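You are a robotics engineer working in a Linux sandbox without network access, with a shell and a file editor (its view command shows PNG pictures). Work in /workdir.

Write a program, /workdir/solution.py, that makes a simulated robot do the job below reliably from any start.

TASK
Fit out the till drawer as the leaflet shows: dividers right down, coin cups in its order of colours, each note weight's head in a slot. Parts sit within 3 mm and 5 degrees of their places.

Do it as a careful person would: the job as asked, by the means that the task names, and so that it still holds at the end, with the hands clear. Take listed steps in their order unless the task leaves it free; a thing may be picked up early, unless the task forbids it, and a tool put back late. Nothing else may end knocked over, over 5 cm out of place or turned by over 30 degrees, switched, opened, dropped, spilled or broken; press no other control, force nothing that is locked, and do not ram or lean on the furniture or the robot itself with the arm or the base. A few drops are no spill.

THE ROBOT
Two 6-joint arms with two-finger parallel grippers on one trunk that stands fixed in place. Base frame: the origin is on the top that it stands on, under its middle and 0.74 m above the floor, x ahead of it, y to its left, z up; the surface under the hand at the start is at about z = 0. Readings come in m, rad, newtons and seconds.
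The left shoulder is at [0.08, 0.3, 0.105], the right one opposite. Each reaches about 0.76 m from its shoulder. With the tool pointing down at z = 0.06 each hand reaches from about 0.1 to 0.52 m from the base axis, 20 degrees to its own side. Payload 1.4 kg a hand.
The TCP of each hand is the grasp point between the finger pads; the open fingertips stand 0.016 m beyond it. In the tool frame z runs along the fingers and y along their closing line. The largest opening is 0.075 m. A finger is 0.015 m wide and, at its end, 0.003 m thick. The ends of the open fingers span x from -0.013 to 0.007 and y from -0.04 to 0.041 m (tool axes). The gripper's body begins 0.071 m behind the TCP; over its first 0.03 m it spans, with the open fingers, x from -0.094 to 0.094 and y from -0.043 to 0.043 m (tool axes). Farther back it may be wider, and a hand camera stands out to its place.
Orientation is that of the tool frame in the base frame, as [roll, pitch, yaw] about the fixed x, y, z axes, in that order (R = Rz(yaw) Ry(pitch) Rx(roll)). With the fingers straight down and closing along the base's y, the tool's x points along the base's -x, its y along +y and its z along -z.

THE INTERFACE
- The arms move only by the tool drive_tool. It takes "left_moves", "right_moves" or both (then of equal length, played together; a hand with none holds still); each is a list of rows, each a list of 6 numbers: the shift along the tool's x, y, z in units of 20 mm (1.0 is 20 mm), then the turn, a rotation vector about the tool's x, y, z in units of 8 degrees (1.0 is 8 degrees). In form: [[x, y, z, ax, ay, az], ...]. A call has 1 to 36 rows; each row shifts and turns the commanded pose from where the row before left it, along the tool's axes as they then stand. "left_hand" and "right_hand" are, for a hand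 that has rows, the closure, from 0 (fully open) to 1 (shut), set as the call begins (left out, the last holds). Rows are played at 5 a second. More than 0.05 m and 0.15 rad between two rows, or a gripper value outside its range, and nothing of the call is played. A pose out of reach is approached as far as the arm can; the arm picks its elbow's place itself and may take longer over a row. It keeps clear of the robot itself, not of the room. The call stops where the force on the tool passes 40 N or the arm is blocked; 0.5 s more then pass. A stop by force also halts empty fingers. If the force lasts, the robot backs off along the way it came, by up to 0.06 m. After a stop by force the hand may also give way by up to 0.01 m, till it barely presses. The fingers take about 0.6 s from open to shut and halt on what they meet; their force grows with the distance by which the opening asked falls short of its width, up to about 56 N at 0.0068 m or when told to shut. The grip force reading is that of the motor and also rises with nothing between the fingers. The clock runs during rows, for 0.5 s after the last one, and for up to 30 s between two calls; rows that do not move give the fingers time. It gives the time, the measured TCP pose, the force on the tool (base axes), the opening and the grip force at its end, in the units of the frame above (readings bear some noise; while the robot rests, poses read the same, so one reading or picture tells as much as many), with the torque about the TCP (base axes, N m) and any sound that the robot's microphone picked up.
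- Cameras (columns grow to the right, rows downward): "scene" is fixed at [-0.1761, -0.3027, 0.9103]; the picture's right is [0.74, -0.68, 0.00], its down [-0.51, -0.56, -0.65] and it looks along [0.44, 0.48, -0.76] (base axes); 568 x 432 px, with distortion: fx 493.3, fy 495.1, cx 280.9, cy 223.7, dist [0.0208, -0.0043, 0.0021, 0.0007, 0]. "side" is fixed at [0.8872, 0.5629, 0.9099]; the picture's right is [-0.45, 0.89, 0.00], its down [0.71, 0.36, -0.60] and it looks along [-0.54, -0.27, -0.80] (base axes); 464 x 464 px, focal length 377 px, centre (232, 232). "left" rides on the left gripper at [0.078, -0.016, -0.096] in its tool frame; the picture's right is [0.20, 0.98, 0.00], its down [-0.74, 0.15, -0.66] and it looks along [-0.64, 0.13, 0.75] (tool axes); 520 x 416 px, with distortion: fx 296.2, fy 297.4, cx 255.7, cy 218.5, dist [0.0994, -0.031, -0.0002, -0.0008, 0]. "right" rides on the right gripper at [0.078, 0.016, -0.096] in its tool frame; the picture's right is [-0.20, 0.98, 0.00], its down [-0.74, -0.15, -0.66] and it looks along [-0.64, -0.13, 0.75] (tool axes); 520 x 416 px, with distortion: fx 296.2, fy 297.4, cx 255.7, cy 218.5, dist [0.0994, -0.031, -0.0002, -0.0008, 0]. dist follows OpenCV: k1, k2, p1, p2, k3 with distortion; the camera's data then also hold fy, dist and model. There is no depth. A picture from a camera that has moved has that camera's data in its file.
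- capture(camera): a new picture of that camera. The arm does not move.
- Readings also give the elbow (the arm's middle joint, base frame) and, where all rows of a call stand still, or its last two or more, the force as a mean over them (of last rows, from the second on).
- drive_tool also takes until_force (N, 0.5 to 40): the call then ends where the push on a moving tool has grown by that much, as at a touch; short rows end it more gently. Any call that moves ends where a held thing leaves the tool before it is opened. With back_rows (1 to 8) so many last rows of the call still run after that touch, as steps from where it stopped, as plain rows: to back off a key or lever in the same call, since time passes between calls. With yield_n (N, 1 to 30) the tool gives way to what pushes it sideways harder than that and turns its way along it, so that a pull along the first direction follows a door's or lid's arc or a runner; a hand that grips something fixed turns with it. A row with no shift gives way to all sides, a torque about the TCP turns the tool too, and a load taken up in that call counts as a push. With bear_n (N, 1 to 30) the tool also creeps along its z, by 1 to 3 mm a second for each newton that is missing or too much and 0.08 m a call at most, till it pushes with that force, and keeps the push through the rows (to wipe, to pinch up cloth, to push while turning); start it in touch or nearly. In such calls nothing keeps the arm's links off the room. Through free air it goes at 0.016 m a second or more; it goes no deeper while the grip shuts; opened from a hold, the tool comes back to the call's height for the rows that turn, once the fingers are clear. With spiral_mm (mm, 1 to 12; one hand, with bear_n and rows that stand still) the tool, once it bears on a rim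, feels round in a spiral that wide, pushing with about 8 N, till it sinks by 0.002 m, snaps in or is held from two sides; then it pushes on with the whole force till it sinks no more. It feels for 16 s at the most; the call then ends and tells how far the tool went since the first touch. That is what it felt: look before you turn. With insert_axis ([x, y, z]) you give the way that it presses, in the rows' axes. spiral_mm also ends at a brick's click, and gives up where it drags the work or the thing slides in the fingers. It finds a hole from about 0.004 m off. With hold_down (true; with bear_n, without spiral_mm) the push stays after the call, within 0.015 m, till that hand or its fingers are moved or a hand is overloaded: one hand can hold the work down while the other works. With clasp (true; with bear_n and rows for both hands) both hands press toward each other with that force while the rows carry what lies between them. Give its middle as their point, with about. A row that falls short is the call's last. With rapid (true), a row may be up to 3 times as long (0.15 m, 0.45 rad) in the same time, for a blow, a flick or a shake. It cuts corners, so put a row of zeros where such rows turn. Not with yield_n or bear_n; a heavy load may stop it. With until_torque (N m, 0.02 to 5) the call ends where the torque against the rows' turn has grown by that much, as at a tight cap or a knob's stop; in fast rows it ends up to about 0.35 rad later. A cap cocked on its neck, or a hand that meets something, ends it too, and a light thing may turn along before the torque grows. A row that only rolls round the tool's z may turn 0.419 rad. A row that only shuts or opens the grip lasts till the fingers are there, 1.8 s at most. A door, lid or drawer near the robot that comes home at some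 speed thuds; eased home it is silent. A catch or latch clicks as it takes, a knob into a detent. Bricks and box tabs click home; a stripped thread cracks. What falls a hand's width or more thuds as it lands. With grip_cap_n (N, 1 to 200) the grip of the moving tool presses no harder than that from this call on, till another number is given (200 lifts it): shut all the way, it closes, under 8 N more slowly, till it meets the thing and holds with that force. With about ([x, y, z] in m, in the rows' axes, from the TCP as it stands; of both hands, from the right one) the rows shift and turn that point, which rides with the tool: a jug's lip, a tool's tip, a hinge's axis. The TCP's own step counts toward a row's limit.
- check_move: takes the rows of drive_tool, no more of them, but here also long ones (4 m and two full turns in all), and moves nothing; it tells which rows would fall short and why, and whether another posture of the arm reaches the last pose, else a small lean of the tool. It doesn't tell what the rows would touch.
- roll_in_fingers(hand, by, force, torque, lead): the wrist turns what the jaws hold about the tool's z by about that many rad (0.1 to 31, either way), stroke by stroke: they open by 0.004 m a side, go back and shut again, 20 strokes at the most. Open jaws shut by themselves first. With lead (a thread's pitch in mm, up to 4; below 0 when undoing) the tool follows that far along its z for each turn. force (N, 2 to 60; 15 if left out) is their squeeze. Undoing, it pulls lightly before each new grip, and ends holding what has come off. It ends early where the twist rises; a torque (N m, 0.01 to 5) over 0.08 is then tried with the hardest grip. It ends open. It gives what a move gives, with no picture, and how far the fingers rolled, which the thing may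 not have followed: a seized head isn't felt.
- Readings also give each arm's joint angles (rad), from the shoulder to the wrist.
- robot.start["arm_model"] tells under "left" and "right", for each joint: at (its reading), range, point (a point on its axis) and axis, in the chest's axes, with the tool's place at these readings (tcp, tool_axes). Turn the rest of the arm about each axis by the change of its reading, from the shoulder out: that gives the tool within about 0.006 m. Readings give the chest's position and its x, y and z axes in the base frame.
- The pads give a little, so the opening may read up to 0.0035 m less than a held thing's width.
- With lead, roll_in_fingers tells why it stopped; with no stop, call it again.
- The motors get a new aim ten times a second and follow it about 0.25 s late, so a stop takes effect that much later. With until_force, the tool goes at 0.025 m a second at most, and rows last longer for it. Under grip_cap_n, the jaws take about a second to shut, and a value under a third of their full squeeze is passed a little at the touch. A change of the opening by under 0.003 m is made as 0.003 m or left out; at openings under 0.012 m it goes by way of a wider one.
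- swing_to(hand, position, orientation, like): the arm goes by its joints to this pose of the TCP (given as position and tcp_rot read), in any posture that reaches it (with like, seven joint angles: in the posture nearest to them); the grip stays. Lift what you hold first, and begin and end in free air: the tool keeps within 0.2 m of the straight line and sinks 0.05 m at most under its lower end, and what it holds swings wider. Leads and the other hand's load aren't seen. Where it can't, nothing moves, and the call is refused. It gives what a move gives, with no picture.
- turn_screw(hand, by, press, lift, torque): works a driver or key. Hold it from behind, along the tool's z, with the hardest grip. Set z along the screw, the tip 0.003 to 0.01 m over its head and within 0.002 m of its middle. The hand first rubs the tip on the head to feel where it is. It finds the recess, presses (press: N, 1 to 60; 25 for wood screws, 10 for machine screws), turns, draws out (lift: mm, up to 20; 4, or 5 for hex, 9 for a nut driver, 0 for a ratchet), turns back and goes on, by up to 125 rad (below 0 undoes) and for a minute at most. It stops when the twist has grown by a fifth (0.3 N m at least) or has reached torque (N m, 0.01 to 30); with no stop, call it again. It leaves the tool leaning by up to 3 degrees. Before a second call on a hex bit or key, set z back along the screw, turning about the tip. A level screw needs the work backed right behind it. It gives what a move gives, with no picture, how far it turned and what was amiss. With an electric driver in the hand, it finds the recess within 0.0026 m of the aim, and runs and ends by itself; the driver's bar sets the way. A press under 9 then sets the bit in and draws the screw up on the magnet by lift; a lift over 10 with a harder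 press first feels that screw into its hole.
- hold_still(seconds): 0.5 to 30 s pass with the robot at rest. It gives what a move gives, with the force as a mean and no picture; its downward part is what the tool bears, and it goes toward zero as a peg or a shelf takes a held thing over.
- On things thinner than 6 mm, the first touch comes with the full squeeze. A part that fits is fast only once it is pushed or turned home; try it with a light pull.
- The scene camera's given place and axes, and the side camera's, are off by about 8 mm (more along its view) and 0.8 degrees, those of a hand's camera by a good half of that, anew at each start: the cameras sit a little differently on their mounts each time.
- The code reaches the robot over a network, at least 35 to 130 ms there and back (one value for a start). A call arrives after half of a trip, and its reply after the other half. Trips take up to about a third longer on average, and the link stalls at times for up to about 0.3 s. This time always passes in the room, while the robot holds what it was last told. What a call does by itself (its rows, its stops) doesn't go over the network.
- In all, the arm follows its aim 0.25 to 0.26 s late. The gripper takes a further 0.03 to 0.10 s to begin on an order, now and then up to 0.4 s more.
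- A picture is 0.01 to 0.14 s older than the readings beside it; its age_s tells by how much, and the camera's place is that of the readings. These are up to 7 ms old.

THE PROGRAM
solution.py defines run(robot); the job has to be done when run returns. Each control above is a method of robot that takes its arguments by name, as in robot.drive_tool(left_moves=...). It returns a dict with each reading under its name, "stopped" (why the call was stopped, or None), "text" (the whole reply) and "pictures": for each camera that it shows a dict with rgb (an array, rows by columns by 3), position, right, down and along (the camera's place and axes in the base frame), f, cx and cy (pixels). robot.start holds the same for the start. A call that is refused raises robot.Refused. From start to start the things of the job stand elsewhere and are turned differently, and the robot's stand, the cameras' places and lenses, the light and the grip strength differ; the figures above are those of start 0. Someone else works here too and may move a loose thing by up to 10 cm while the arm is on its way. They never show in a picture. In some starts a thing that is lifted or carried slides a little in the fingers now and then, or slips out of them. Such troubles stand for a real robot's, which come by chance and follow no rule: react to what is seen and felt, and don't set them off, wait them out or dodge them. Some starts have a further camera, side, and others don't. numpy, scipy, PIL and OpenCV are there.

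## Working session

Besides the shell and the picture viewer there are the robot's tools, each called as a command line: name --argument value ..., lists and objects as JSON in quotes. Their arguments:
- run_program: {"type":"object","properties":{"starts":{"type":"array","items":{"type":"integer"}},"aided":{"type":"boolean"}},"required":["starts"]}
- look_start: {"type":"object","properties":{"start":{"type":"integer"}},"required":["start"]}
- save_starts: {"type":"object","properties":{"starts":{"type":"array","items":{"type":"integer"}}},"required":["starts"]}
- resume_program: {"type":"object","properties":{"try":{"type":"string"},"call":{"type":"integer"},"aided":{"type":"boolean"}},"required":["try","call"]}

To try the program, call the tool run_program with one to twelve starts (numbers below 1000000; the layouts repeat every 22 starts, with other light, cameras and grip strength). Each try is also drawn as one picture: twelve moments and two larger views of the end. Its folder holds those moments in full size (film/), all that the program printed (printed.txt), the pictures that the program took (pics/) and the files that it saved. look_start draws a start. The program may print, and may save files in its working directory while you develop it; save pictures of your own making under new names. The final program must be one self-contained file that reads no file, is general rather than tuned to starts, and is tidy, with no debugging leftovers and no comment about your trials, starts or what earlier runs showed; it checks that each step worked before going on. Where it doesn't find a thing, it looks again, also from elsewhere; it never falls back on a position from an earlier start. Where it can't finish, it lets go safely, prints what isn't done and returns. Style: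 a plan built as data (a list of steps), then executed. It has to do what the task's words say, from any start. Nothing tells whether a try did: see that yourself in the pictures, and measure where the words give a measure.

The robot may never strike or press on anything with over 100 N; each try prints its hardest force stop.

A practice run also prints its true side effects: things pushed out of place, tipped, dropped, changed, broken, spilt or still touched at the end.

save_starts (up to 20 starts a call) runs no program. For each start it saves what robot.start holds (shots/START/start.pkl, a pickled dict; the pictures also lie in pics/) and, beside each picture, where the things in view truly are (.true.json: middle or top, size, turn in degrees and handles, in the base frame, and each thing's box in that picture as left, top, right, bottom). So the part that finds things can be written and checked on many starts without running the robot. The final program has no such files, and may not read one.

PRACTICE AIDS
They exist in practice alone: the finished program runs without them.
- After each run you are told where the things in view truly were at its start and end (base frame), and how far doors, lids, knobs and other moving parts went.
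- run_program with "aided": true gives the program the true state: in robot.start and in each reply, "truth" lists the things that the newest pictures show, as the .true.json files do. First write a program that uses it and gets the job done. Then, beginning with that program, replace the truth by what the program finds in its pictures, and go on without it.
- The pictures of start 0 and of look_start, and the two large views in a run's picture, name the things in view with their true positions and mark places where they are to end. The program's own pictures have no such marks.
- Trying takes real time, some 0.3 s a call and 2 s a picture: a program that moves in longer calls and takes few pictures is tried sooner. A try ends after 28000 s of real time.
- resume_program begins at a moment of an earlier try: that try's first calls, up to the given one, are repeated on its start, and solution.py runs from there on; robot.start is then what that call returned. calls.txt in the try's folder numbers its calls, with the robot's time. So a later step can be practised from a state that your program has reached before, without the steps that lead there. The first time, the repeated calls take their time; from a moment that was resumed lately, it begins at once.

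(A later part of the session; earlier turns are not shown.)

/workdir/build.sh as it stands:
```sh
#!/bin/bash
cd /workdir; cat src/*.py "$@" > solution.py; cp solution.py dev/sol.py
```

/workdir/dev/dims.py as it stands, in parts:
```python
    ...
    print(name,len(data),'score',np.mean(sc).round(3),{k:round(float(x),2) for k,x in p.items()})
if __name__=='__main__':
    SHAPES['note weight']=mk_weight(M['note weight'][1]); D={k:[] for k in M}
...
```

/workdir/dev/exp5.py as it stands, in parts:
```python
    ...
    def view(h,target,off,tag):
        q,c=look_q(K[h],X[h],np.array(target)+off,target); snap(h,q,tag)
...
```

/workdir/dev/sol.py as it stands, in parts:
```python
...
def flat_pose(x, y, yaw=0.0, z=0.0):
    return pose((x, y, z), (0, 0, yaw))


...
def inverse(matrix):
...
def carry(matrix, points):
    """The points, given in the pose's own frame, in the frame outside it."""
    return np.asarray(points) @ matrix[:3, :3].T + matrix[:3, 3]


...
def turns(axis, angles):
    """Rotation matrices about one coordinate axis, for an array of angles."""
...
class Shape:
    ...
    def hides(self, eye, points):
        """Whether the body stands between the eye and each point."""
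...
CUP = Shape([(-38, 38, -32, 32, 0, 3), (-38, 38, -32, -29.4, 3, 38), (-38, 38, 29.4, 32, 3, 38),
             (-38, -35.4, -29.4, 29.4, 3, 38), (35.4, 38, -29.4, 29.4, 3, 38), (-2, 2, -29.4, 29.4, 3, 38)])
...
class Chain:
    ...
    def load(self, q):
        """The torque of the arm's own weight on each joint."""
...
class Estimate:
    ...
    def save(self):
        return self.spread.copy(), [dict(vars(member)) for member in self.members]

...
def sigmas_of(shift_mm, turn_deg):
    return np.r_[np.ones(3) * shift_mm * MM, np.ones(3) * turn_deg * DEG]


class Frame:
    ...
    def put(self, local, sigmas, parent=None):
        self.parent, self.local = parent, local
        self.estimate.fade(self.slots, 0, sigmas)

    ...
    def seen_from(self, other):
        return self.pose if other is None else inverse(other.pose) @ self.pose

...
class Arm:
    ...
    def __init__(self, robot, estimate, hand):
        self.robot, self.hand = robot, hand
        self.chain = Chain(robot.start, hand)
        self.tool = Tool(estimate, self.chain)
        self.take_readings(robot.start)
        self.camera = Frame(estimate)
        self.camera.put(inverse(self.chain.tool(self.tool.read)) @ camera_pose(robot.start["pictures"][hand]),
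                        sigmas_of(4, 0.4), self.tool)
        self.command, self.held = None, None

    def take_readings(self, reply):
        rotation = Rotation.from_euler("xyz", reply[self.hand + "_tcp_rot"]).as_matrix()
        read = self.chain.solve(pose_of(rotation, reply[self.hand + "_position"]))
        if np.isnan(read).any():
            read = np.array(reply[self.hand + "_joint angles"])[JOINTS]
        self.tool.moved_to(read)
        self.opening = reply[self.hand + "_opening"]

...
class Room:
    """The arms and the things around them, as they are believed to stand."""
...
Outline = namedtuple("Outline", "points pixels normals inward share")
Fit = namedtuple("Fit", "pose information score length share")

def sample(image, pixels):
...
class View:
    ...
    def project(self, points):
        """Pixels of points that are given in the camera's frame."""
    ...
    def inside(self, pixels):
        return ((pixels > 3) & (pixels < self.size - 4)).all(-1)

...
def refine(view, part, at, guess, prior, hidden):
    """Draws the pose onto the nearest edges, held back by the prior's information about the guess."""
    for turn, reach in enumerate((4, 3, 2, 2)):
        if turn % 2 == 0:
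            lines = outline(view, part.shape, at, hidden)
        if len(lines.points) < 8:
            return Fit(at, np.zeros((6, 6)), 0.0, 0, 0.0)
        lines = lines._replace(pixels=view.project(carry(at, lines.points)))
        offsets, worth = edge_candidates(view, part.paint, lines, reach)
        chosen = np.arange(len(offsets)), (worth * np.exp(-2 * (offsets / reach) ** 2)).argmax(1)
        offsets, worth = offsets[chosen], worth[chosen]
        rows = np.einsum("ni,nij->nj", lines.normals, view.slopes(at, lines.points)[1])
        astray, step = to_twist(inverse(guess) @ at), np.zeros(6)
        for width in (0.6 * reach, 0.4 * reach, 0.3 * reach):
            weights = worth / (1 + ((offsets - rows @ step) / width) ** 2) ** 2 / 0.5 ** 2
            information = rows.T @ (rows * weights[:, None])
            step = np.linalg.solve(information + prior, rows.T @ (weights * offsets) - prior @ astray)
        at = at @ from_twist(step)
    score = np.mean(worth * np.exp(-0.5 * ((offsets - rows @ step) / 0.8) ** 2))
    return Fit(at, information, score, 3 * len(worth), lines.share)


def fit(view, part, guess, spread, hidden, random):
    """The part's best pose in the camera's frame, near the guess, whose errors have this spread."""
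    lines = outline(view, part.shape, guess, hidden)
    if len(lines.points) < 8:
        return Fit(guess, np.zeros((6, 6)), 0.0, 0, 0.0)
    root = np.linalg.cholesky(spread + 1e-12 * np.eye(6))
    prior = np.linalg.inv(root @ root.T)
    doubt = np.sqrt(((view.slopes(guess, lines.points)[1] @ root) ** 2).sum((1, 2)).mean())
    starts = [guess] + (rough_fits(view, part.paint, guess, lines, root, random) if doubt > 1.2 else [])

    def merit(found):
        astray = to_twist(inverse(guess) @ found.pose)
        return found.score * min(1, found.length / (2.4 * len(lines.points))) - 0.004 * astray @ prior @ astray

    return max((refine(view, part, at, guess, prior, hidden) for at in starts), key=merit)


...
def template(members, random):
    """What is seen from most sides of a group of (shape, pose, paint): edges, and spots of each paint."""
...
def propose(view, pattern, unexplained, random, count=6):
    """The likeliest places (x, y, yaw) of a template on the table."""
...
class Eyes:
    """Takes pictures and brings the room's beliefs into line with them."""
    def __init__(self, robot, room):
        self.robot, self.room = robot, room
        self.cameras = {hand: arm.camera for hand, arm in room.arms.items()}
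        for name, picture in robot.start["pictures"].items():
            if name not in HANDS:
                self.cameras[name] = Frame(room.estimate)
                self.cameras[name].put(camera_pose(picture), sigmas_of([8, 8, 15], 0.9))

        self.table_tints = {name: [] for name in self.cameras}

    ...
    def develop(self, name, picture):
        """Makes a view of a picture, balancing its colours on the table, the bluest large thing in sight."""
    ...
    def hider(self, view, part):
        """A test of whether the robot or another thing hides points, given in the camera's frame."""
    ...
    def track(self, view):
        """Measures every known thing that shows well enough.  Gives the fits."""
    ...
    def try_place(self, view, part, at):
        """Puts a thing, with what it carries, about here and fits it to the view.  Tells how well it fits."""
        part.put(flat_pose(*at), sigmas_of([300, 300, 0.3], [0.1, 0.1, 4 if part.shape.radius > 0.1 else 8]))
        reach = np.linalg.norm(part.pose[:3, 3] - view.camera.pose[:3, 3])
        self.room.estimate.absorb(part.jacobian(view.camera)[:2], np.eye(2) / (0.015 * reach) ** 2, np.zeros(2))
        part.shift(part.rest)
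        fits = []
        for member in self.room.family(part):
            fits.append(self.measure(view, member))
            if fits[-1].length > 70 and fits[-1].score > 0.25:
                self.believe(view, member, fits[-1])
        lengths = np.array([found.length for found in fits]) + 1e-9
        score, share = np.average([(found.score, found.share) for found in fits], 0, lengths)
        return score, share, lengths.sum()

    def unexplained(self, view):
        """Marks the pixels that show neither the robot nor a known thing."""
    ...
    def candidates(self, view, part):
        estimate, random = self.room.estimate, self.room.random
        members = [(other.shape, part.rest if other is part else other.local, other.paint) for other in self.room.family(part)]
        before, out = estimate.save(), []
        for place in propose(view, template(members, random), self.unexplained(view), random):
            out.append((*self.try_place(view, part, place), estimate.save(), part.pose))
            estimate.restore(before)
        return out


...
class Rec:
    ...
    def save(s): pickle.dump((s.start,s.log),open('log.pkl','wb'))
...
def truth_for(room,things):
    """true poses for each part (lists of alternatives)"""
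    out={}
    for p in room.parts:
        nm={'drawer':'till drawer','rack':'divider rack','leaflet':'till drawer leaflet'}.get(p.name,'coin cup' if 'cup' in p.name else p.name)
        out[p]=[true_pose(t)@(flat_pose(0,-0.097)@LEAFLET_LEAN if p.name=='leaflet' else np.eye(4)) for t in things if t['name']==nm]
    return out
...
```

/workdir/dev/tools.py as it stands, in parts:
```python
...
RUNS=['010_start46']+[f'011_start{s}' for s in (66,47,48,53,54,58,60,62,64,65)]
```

View /workdir/dev/m.png

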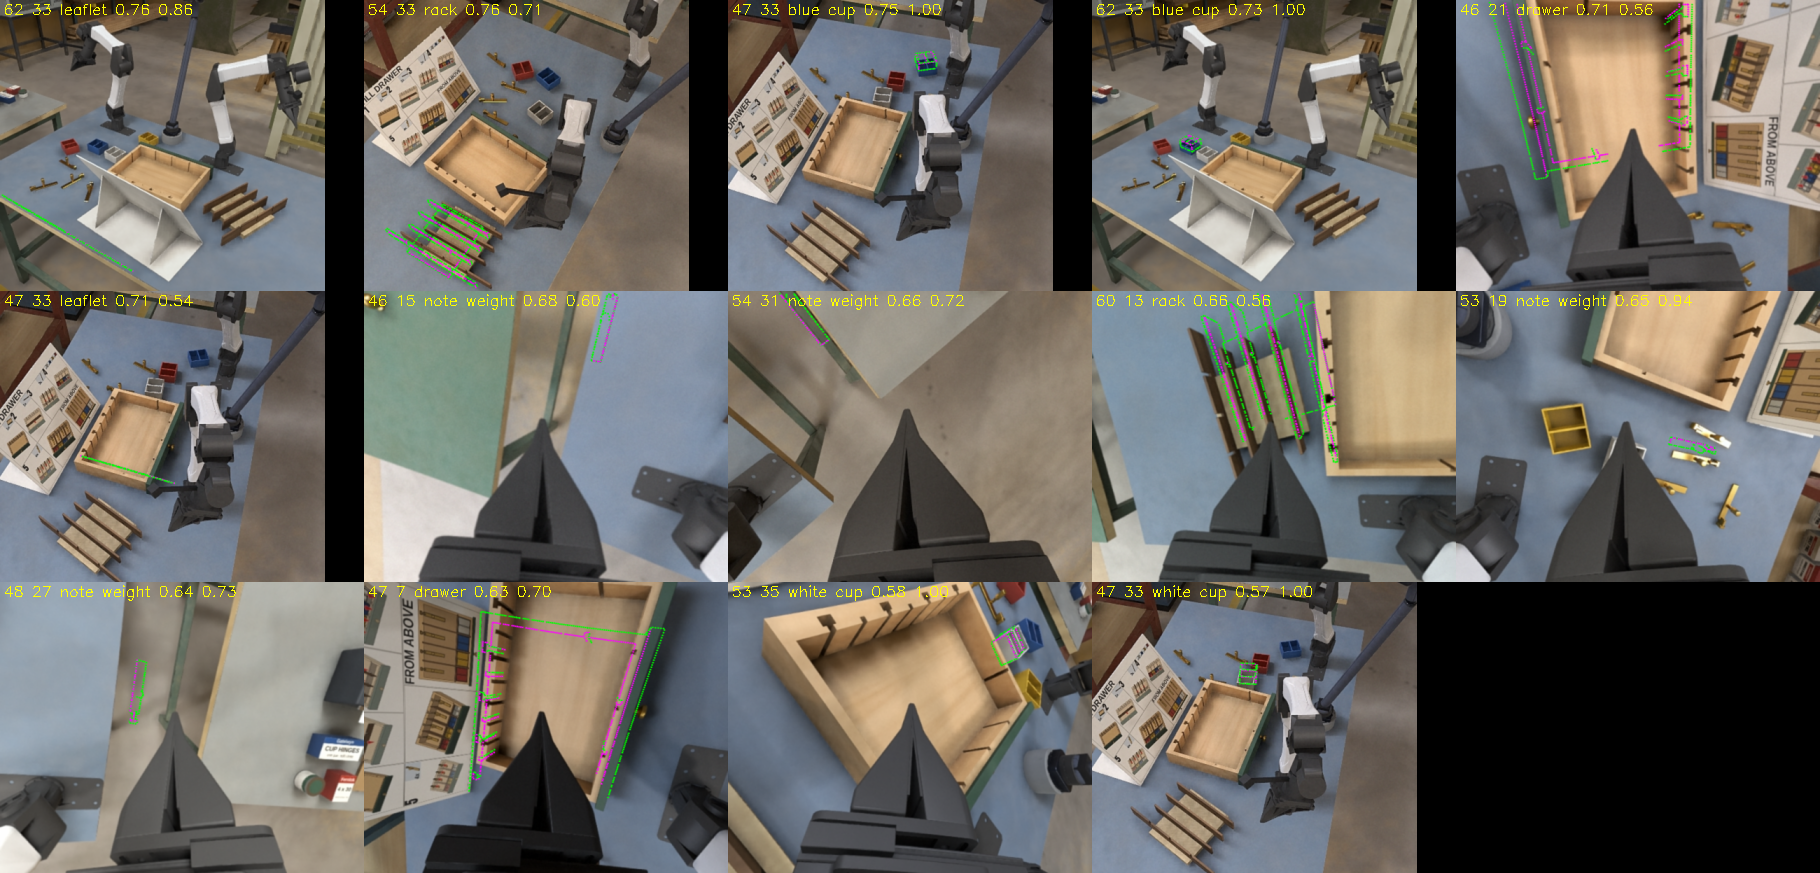

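```bash
cd /workdir; python - <<'E'
p='src/g_vision.py'; s=open(p).read()
s=s.replace('Fit = namedtuple("Fit", "pose information score length share")','Fit = namedtuple("Fit", "pose information score length share weakest", defaults=(np.zeros((6, 6)), 0, 0, 0, 0))')
s=s.replace("Fit(at, np.zeros((6, 6)), 0.0, 0, 0.0)","Fit(at)").replace("Fit(guess, np.zeros((6, 6)), 0.0, 0, 0.0)","Fit(guess)")
s=s.replace('''    score = np.mean(worth * np.exp(-0.5 * ((offsets - rows @ step) / 0.8) ** 2))
    return Fit(at, information, score, 3 * len(worth), lines.share)''','''    matched = worth * np.exp(-0.5 * ((offsets - rows @ step) / 0.8) ** 2)
    facing = (lines.normals @ turns(2, np.arange(12) * np.pi / 12)[:, :2, 0].T) ** 6
    weakest = (matched @ facing / (facing.sum(0) + 2)).min()
    return Fit(at, information, matched.mean(), 3 * len(worth), lines.share, weakest)''')
open(p,'w').write(s)
p='src/h_eyes.py'; s=open(p).read()
s=s.replace("sigmas_of([8, 8, 15], 0.9)","sigmas_of([10, 10, 20], 1.0)")
s=s.replace('''        score, share = np.average([(found.score, found.share) for found in fits], 0, lengths)
        return score, share, lengths.sum()
''','''        score, weakest = np.average([(found.score, found.weakest) for found in fits], 0, lengths)
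        return score, np.mean([found.share for found in fits]), lengths.sum(), weakest
''')
s=s.replace('''        for place in propose(view, template(members, random), self.unexplained(view), random):
            out.append((*self.try_place(view, part, place), estimate.save(), part.pose))
''','''        pattern = template(members, random)
        for place in propose(view, pattern, self.unexplained(view), random):
            features = self.try_place(view, part, place)
            at, painted = part.seen_from(view.camera) @ inverse(part.rest), []
            for paint, spots in pattern.marks.items():
                seen = carry(at, spots)
                seen = seen[view.inside(view.project(seen)) & ~self.hider(view, part)(seen)
                            & ~part.shape.hides(inverse(at @ part.rest)[:3, 3], carry(inverse(part.rest), spots))]
                painted.append((sample(view.paint(paint), view.project(seen)).sum() + 0.5) / (len(seen) + 1))
            out.append((*features, min(painted), part.seen_from(view.camera)))
''')
open(p,'w').write(s)
E
./build.sh dev/rec.py; cat > dev/det.py <<'E'
from tools import *
from sol import *
class St: pass
def steps(log,room,eyes):
    for i,e in enumerate(log):
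        r=e['reply']
        if e['call']!='capture':
            for a in room.arms.values(): a.take_readings(r)
        for c,pic in r['pictures'].items(): yield i,c,eyes.develop(c,pic)
def fresh(st): R=St(); R.start=st; room=Room(R); return room,Eyes(R,room)
def truth_room(st):
    room,eyes=fresh(st); TT=truth_for(room,st['all'])
    for p in (room.drawer,room.rack,room.leaflet): p.put(TT[p][0],sigmas_of([1,1,0.3],[0.1,0.1,1]) if p is not room.leaflet else sigmas_of(4,1))
    for ps in (list(room.cups.values()),room.weights):
        for p,T in zip(ps,TT[ps[0]]): p.put(T,sigmas_of([1,1,0.3],[0.1,0.1,1]))
    for p in room.cups.values(): p.paint='red yellow blue white'
    return room,eyes
def replay(run,rows):
    st,log=load(run); room,eyes=truth_room(st); GT={}
    for i,c,v in steps(log[:36],room,eyes): eyes.track(v); GT[i]=[(p.shape,p.seen_from(v.camera)) for p in room.parts]
    room,eyes=fresh(st)
    for i,c,v in steps(log[:36],room,eyes):
        for p in [room.drawer,room.rack,room.leaflet,*room.cups.values(),room.weights[0]]:
            for *feat,T in eyes.candidates(v,p):
                uv=v.project(carry(T,p.shape.corners)); ok=v.inside(uv)|(v.inside(uv).sum()==0); size=np.ptp(uv[ok],axis=0).max()
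                d=[min(np.linalg.norm(uv-v.project(carry(U@F,p.shape.corners)),axis=1)[ok].mean() for s,U in GT[i] if s is p.shape) for F in (np.eye(4),flat_pose(0,0,np.pi))]
                if p.shape is CUP: d[0]=min(d)
                tol=3+0.03*size
                rows.append((run[-2:],i,c,p.name,'good' if d[0]<tol else 'flip' if d[1]<tol*2 else 'near' if d[0]<3*tol else 'bad',*map(float,feat)))
if __name__=='__main__':
    rows=[]
    for run in RUNS[int(sys.argv[1])::2]: replay(run,rows)
    pickle.dump(rows,open(f'det{sys.argv[1]}.pkl','wb'))
E
cat > dev/detr.py <<'E'
from tools import *
rows=sum((pickle.load(open(f'det{i}.pkl','rb')) for i in (0,1)),[])
q=lambda r:(r[5]*r[8]*r[9])**(1/3)
for n in sorted({r[3] for r in rows}):
    R=[r for r in rows if r[3]==n and r[6]>0.6 and r[7]>100]; print('==',n)
    best={}
    for r in R:
        if r[4]=='good' and q(r)>q(best.get(r[:2],[0]*10)): best[r[:2]]=r
    G=list(best.values()); print('  good',len(G),'q',np.percentile([q(r) for r in G],[0,10,50]).round(2),'score',np.percentile([r[5] for r in G],[10,50]).round(2),'weak',np.percentile([r[8] for r in G],[10,50]).round(2),'paint',np.percentile([r[9] for r in G],[10,50]).round(2),'best/run',[round(max([q(r) for r in G if r[0]==u],default=0),2) for u in sorted({r[0] for r in rows})])
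    for k in ('flip','near','bad'):
        S={r[:2]:r for r in sorted([r for r in R if r[4]==k and q(r)>q(best.get(r[:2],[0]*10))*('weight' not in n or k!='bad')],key=q)}
        if S: print('  ',k,[(r[0],r[1],round(q(r),2),*np.round([r[5],r[8],r[9],r[6]],2).tolist()) for r in sorted(S.values(),key=lambda r:-q(r))[:3]])
E
cd dev; export OMP_NUM_THREADS=1 OPENBLAS_NUM_THREADS=1; (python det.py 0 & python det.py 1; wait); python detr.py
```

```text
== blue cup
  good 43 q [0.44 0.7  0.77] score [0.67 0.74] weak [0.54 0.64] paint [0.9  0.96] best/run [0.75, 0.82, 0.85, 0.87, 0.86, 0.85, 0.78, 0.78, 0.87, 0.87, 0.83]
   flip [('60', 21, 0.82, 0.8, 0.71, 0.98, 0.97), ('64', 35, 0.74, 0.73, 0.61, 0.92, 1.0), ('60', 19, 0.74, 0.7, 0.63, 0.92, 1.0)]
   near [('60', 21, 0.83, 0.81, 0.72, 0.97, 0.98), ('64', 35, 0.74, 0.74, 0.6, 0.93, 1.0), ('60', 19, 0.74, 0.7, 0.64, 0.92, 1.0)]
   bad [('64', 35, 0.56, 0.55, 0.39, 0.83, 1.0), ('60', 21, 0.55, 0.51, 0.45, 0.75, 0.76), ('47', 29, 0.39, 0.39, 0.32, 0.48, 0.82)]
== drawer
  good 42 q [0.56 0.7  0.78] score [0.68 0.76] weak [0.57 0.69] paint [0.79 0.9 ] best/run [0.83, 0.84, 0.87, 0.84, 0.82, 0.84, 0.81, 0.82, 0.75, 0.81, 0.77]
   flip [('64', 35, 0.16, 0.37, 0.24, 0.04, 0.68)]
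   near [('64', 7, 0.26, 0.34, 0.07, 0.76, 0.65)]
   bad [('58', 9, 0.58, 0.56, 0.4, 0.86, 0.64), ('47', 9, 0.53, 0.55, 0.33, 0.83, 0.62), ('46', 23, 0.52, 0.54, 0.36, 0.75, 0.62)]
== leaflet
  good 22 q [0.17 0.43 0.71] score [0.66 0.79] weak [0.18 0.69] paint [0.6  0.68] best/run [0.78, 0.72, 0.76, 0.72, 0.72, 0.7, 0.74, 0.22, 0.74, 0.76, 0.58]
   bad [('53', 5, 0.39, 0.54, 0.39, 0.29, 0.64), ('64', 33, 0.39, 0.37, 0.31, 0.5, 1.0), ('54', 35, 0.38, 0.59, 0.18, 0.5, 0.77)]
== note weight
  good 54 q [0.53 0.59 0.65] score [0.56 0.61] weak [0.39 0.47] paint [0.87 0.94] best/run [0.66, 0.66, 0.7, 0.67, 0.67, 0.69, 0.65, 0.65, 0.65, 0.67, 0.72]
   flip [('48', 33, 0.63, 0.65, 0.45, 0.88, 1.0), ('64', 35, 0.55, 0.56, 0.32, 0.91, 1.0), ('64', 5, 0.53, 0.49, 0.34, 0.9, 1.0)]
   near [('64', 5, 0.61, 0.58, 0.42, 0.94, 1.0), ('60', 19, 0.61, 0.54, 0.43, 0.97, 1.0), ('64', 35, 0.6, 0.62, 0.36, 0.97, 1.0)]
   bad [('54', 32, 0.61, 0.6, 0.39, 0.97, 1.0), ('66', 32, 0.58, 0.57, 0.35, 0.96, 1.0), ('53', 32, 0.56, 0.65, 0.3, 0.9, 1.0)]
== rack
  good 22 q [0.41 0.55 0.67] score [0.57 0.69] weak [0.37 0.43] paint [0.78 0.93] best/run [0.74, 0.76, 0.62, 0.75, 0.68, 0.71, 0.67, 0.66, 0.61, 0.59, 0.82]
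   flip [('62', 32, 0.24, 0.3, 0.1, 0.43, 0.72)]
   near [('66', 32, 0.25, 0.24, 0.12, 0.54, 0.65), ('58', 13, 0.21, 0.67, 0.02, 0.68, 0.65)]
   bad [('46', 7, 0.39, 0.44, 0.24, 0.56, 0.66), ('47', 15, 0.38, 0.41, 0.2, 0.65, 0.62), ('48', 13, 0.34, 0.54, 0.1, 0.72, 0.64)]
== red cup
  good 50 q [0.1  0.66 0.75] score [0.62 0.73] weak [0.49 0.62] paint [0.91 0.96] best/run [0.82, 0.87, 0.83, 0.88, 0.82, 0.88, 0.84, 0.81, 0.84, 0.86, 0.77]
   flip [('64', 35, 0.63, 0.6, 0.46, 0.92, 1.0)]
   near [('64', 35, 0.61, 0.57, 0.43, 0.91, 1.0)]
   bad [('62', 27, 0.86, 0.85, 0.78, 0.97, 1.0), ('64', 35, 0.52, 0.46, 0.33, 0.92, 1.0), ('62', 19, 0.45, 0.38, 0.28, 0.83, 1.0)]
== white cup
  good 54 q [0.63 0.68 0.78] score [0.62 0.74] weak [0.5  0.66] paint [0.95 0.97] best/run [0.83, 0.84, 0.84, 0.85, 0.82, 0.85, 0.86, 0.78, 0.87, 0.82, 0.86]
   flip [('64', 35, 0.48, 0.46, 0.26, 0.93, 1.0)]
   near [('64', 35, 0.46, 0.47, 0.21, 0.95, 1.0)]
   bad [('65', 33, 0.54, 0.46, 0.36, 0.97, 1.0), ('60', 25, 0.51, 0.42, 0.32, 0.97, 1.0), ('58', 19, 0.49, 0.4, 0.33, 0.89, 0.89)]
== yellow cup
  good 44 q [0.54 0.65 0.77] score [0.61 0.75] weak [0.49 0.64] paint [0.81 0.95] best/run [0.86, 0.88, 0.88, 0.9, 0.84, 0.86, 0.85, 0.79, 0.82, 0.84, 0.8]
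   flip [('54', 19, 0.72, 0.68, 0.62, 0.88, 1.0), ('64', 35, 0.63, 0.56, 0.46, 0.94, 1.0)]
   near [('54', 19, 0.73, 0.68, 0.62, 0.91, 1.0), ('64', 35, 0.64, 0.57, 0.49, 0.93, 1.0)]
   bad [('64', 35, 0.54, 0.48, 0.37, 0.9, 1.0), ('64', 7, 0.46, 0.39, 0.33, 0.74, 0.98), ('62', 5, 0.39, 0.36, 0.27, 0.63, 0.84)]
```

```bash
cd /workdir && ls -la . src dev && cat build.sh && wc -l src/* dev/*.py
```

```text
.:
total 104
drwxr-xr-x  8 agent agent  4096 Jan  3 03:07 .
drwxr-xr-x 22 root  root   4096 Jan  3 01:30 ..
-rwxr-xr-x  1 agent agent    84 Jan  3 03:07 build.sh
drwxr-xr-x  2 agent agent  4096 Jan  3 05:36 dev
drwxr-xr-x  2 agent agent  4096 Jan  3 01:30 pics
drwxr-xr-x 21 agent agent  4096 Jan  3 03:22 runs
drwxr-xr-x 42 agent agent  4096 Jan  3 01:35 shots
-rw-r--r--  1 agent agent 64108 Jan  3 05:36 solution.py
drwxr-xr-x  2 agent agent  4096 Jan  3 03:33 src
drwxr-xr-x  3 agent agent  4096 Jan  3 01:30 start0

dev:
total 23608
drwxr-xr-x 2 agent agent    4096 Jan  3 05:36 .
drwxr-xr-x 8 agent agent    4096 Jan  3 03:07 ..
-rw-r--r-- 1 agent agent    1175 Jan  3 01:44 ba.py
-rw-r--r-- 1 agent agent   38304 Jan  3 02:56 cal1.pkl
-rw-r--r-- 1 agent agent     748 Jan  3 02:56 cal1.py
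-rw-r--r-- 1 agent agent    1412 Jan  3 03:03 cal2.py
-rw-r--r-- 1 agent agent 3811839 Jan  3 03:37 col.pkl
-rw-r--r-- 1 agent agent    1701 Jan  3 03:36 col.py
-rw-r--r-- 1 agent agent    1902 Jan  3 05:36 det.py
-rw-r--r-- 1 agent agent  246035 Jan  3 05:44 det0.pkl
-rw-r--r-- 1 agent agent  203449 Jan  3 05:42 det1.pkl
-rw-r--r-- 1 agent agent    1046 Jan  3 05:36 detr.py
-rw-r--r-- 1 agent agent     956 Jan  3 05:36 detv.py
-rw-r--r-- 1 agent agent    3942 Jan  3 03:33 dims.py
-rw-r--r-- 1 agent agent    1804 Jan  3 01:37 exp1.py
-rw-r--r-- 1 agent agent    1935 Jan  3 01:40 exp2.py
-rw-r--r-- 1 agent agent     735 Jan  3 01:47 exp3.py
-rw-r--r-- 1 agent agent    1337 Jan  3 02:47 exp4.py
-rw-r--r-- 1 agent agent    2221 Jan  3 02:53 exp5.py
-rw-r--r-- 1 agent agent    1685 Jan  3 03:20 exp6.py
-rw-r--r-- 1 agent agent    1396 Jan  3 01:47 explib.py
-rw-r--r-- 1 agent agent     995 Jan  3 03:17 fake.py
-rw-r--r-- 1 agent agent     584 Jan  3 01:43 fit1.py
-rw-r--r-- 1 agent agent     783 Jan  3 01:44 fit2.py
-rw-r--r-- 1 agent agent    1060 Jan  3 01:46 fit3.py
-rw-r--r-- 1 agent agent   85676 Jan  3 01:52 id1.pkl
-rw-r--r-- 1 agent agent    1229 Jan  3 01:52 id1.py
-rw-r--r-- 1 agent agent    1037 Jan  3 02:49 id2.py
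-rw-r--r-- 1 agent agent    1960 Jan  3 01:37 kin.py
-rw-r--r-- 1 agent agent     459 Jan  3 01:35 lay.py
-rw-r--r-- 1 agent agent     666 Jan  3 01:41 lm.py
-rw-r--r-- 1 agent agent 2072856 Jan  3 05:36 m.png
-rw-r--r-- 1 agent agent 2425833 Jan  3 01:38 m2.png
-rw-r--r-- 1 agent agent    2630 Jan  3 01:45 models0.py
-rw-r--r-- 1 agent agent     616 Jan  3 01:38 mont.py
-rw-r--r-- 1 agent agent    2474 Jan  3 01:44 p1.pkl
-rw-r--r-- 1 agent agent     942 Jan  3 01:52 plot.py
-rw-r--r-- 1 agent agent    1855 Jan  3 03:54 rec.py
-rw-r--r-- 1 agent agent     685 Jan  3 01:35 sheet.py
-rw-r--r-- 1 agent agent 4564813 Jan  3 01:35 sheet0.png
-rw-r--r-- 1 agent agent 4572489 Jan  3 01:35 sheet12.png
-rw-r--r-- 1 agent agent 4411769 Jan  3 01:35 sheet24.png
-rw-r--r-- 1 agent agent 1495979 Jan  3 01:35 sheet36.png
-rw-r--r-- 1 agent agent   64108 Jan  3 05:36 sol.py
-rw-r--r-- 1 agent agent    1305 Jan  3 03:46 t.py
-rw-r--r-- 1 agent agent    1949 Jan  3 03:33 tools.py
-rw-r--r-- 1 agent agent    1466 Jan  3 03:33 track.py
-rw-r--r-- 1 agent agent    7505 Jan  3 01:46 vis0.py

src:
total 84
drwxr-xr-x 2 agent agent  4096 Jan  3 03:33 .
drwxr-xr-x 8 agent agent  4096 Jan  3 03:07 ..
-rw-r--r-- 1 agent agent  2860 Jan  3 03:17 a_geometry.py
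-rw-r--r-- 1 agent agent  8908 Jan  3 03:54 b_parts.py
-rw-r--r-- 1 agent agent  7050 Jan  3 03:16 c_kinematics.py
-rw-r--r-- 1 agent agent  5848 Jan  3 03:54 d_estimate.py
-rw-r--r-- 1 agent agent  5310 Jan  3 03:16 e_arm.py
-rw-r--r-- 1 agent agent  9976 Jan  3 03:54 f_room.py
-rw-r--r-- 1 agent agent 15343 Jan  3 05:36 g_vision.py
-rw-r--r-- 1 agent agent  6958 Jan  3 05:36 h_eyes.py
#!/bin/bash
cd /workdir; cat src/*.py "$@" > solution.py; cp solution.py dev/sol.py
   104 src/a_geometry.py
   153 src/b_parts.py
   125 src/c_kinematics.py
   142 src/d_estimate.py
   104 src/e_arm.py
   187 src/f_room.py
   267 src/g_vision.py
   125 src/h_eyes.py
    19 dev/ba.py
    15 dev/cal1.py
    22 dev/cal2.py
    26 dev/col.py
    33 dev/det.py
    12 dev/detr.py
    14 dev/detv.py
    52 dev/dims.py
    27 dev/exp1.py
    33 dev/exp2.py
    17 dev/exp3.py
    29 dev/exp4.py
    37 dev/exp5.py
    33 dev/exp6.py
    27 dev/explib.py
    19 dev/fake.py
     9 dev/fit1.py
    14 dev/fit2.py
    18 dev/fit3.py
    20 dev/id1.py
    16 dev/id2.py
    42 dev/kin.py
    11 dev/lay.py
    11 dev/lm.py
    40 dev/models0.py
    12 dev/mont.py
    14 dev/plot.py
    34 dev/rec.py
    12 dev/sheet.py
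  1241 dev/sol.py
    22 dev/t.py
    34 dev/tools.py
    29 dev/track.py
   125 dev/vis0.py
  3326 total
```

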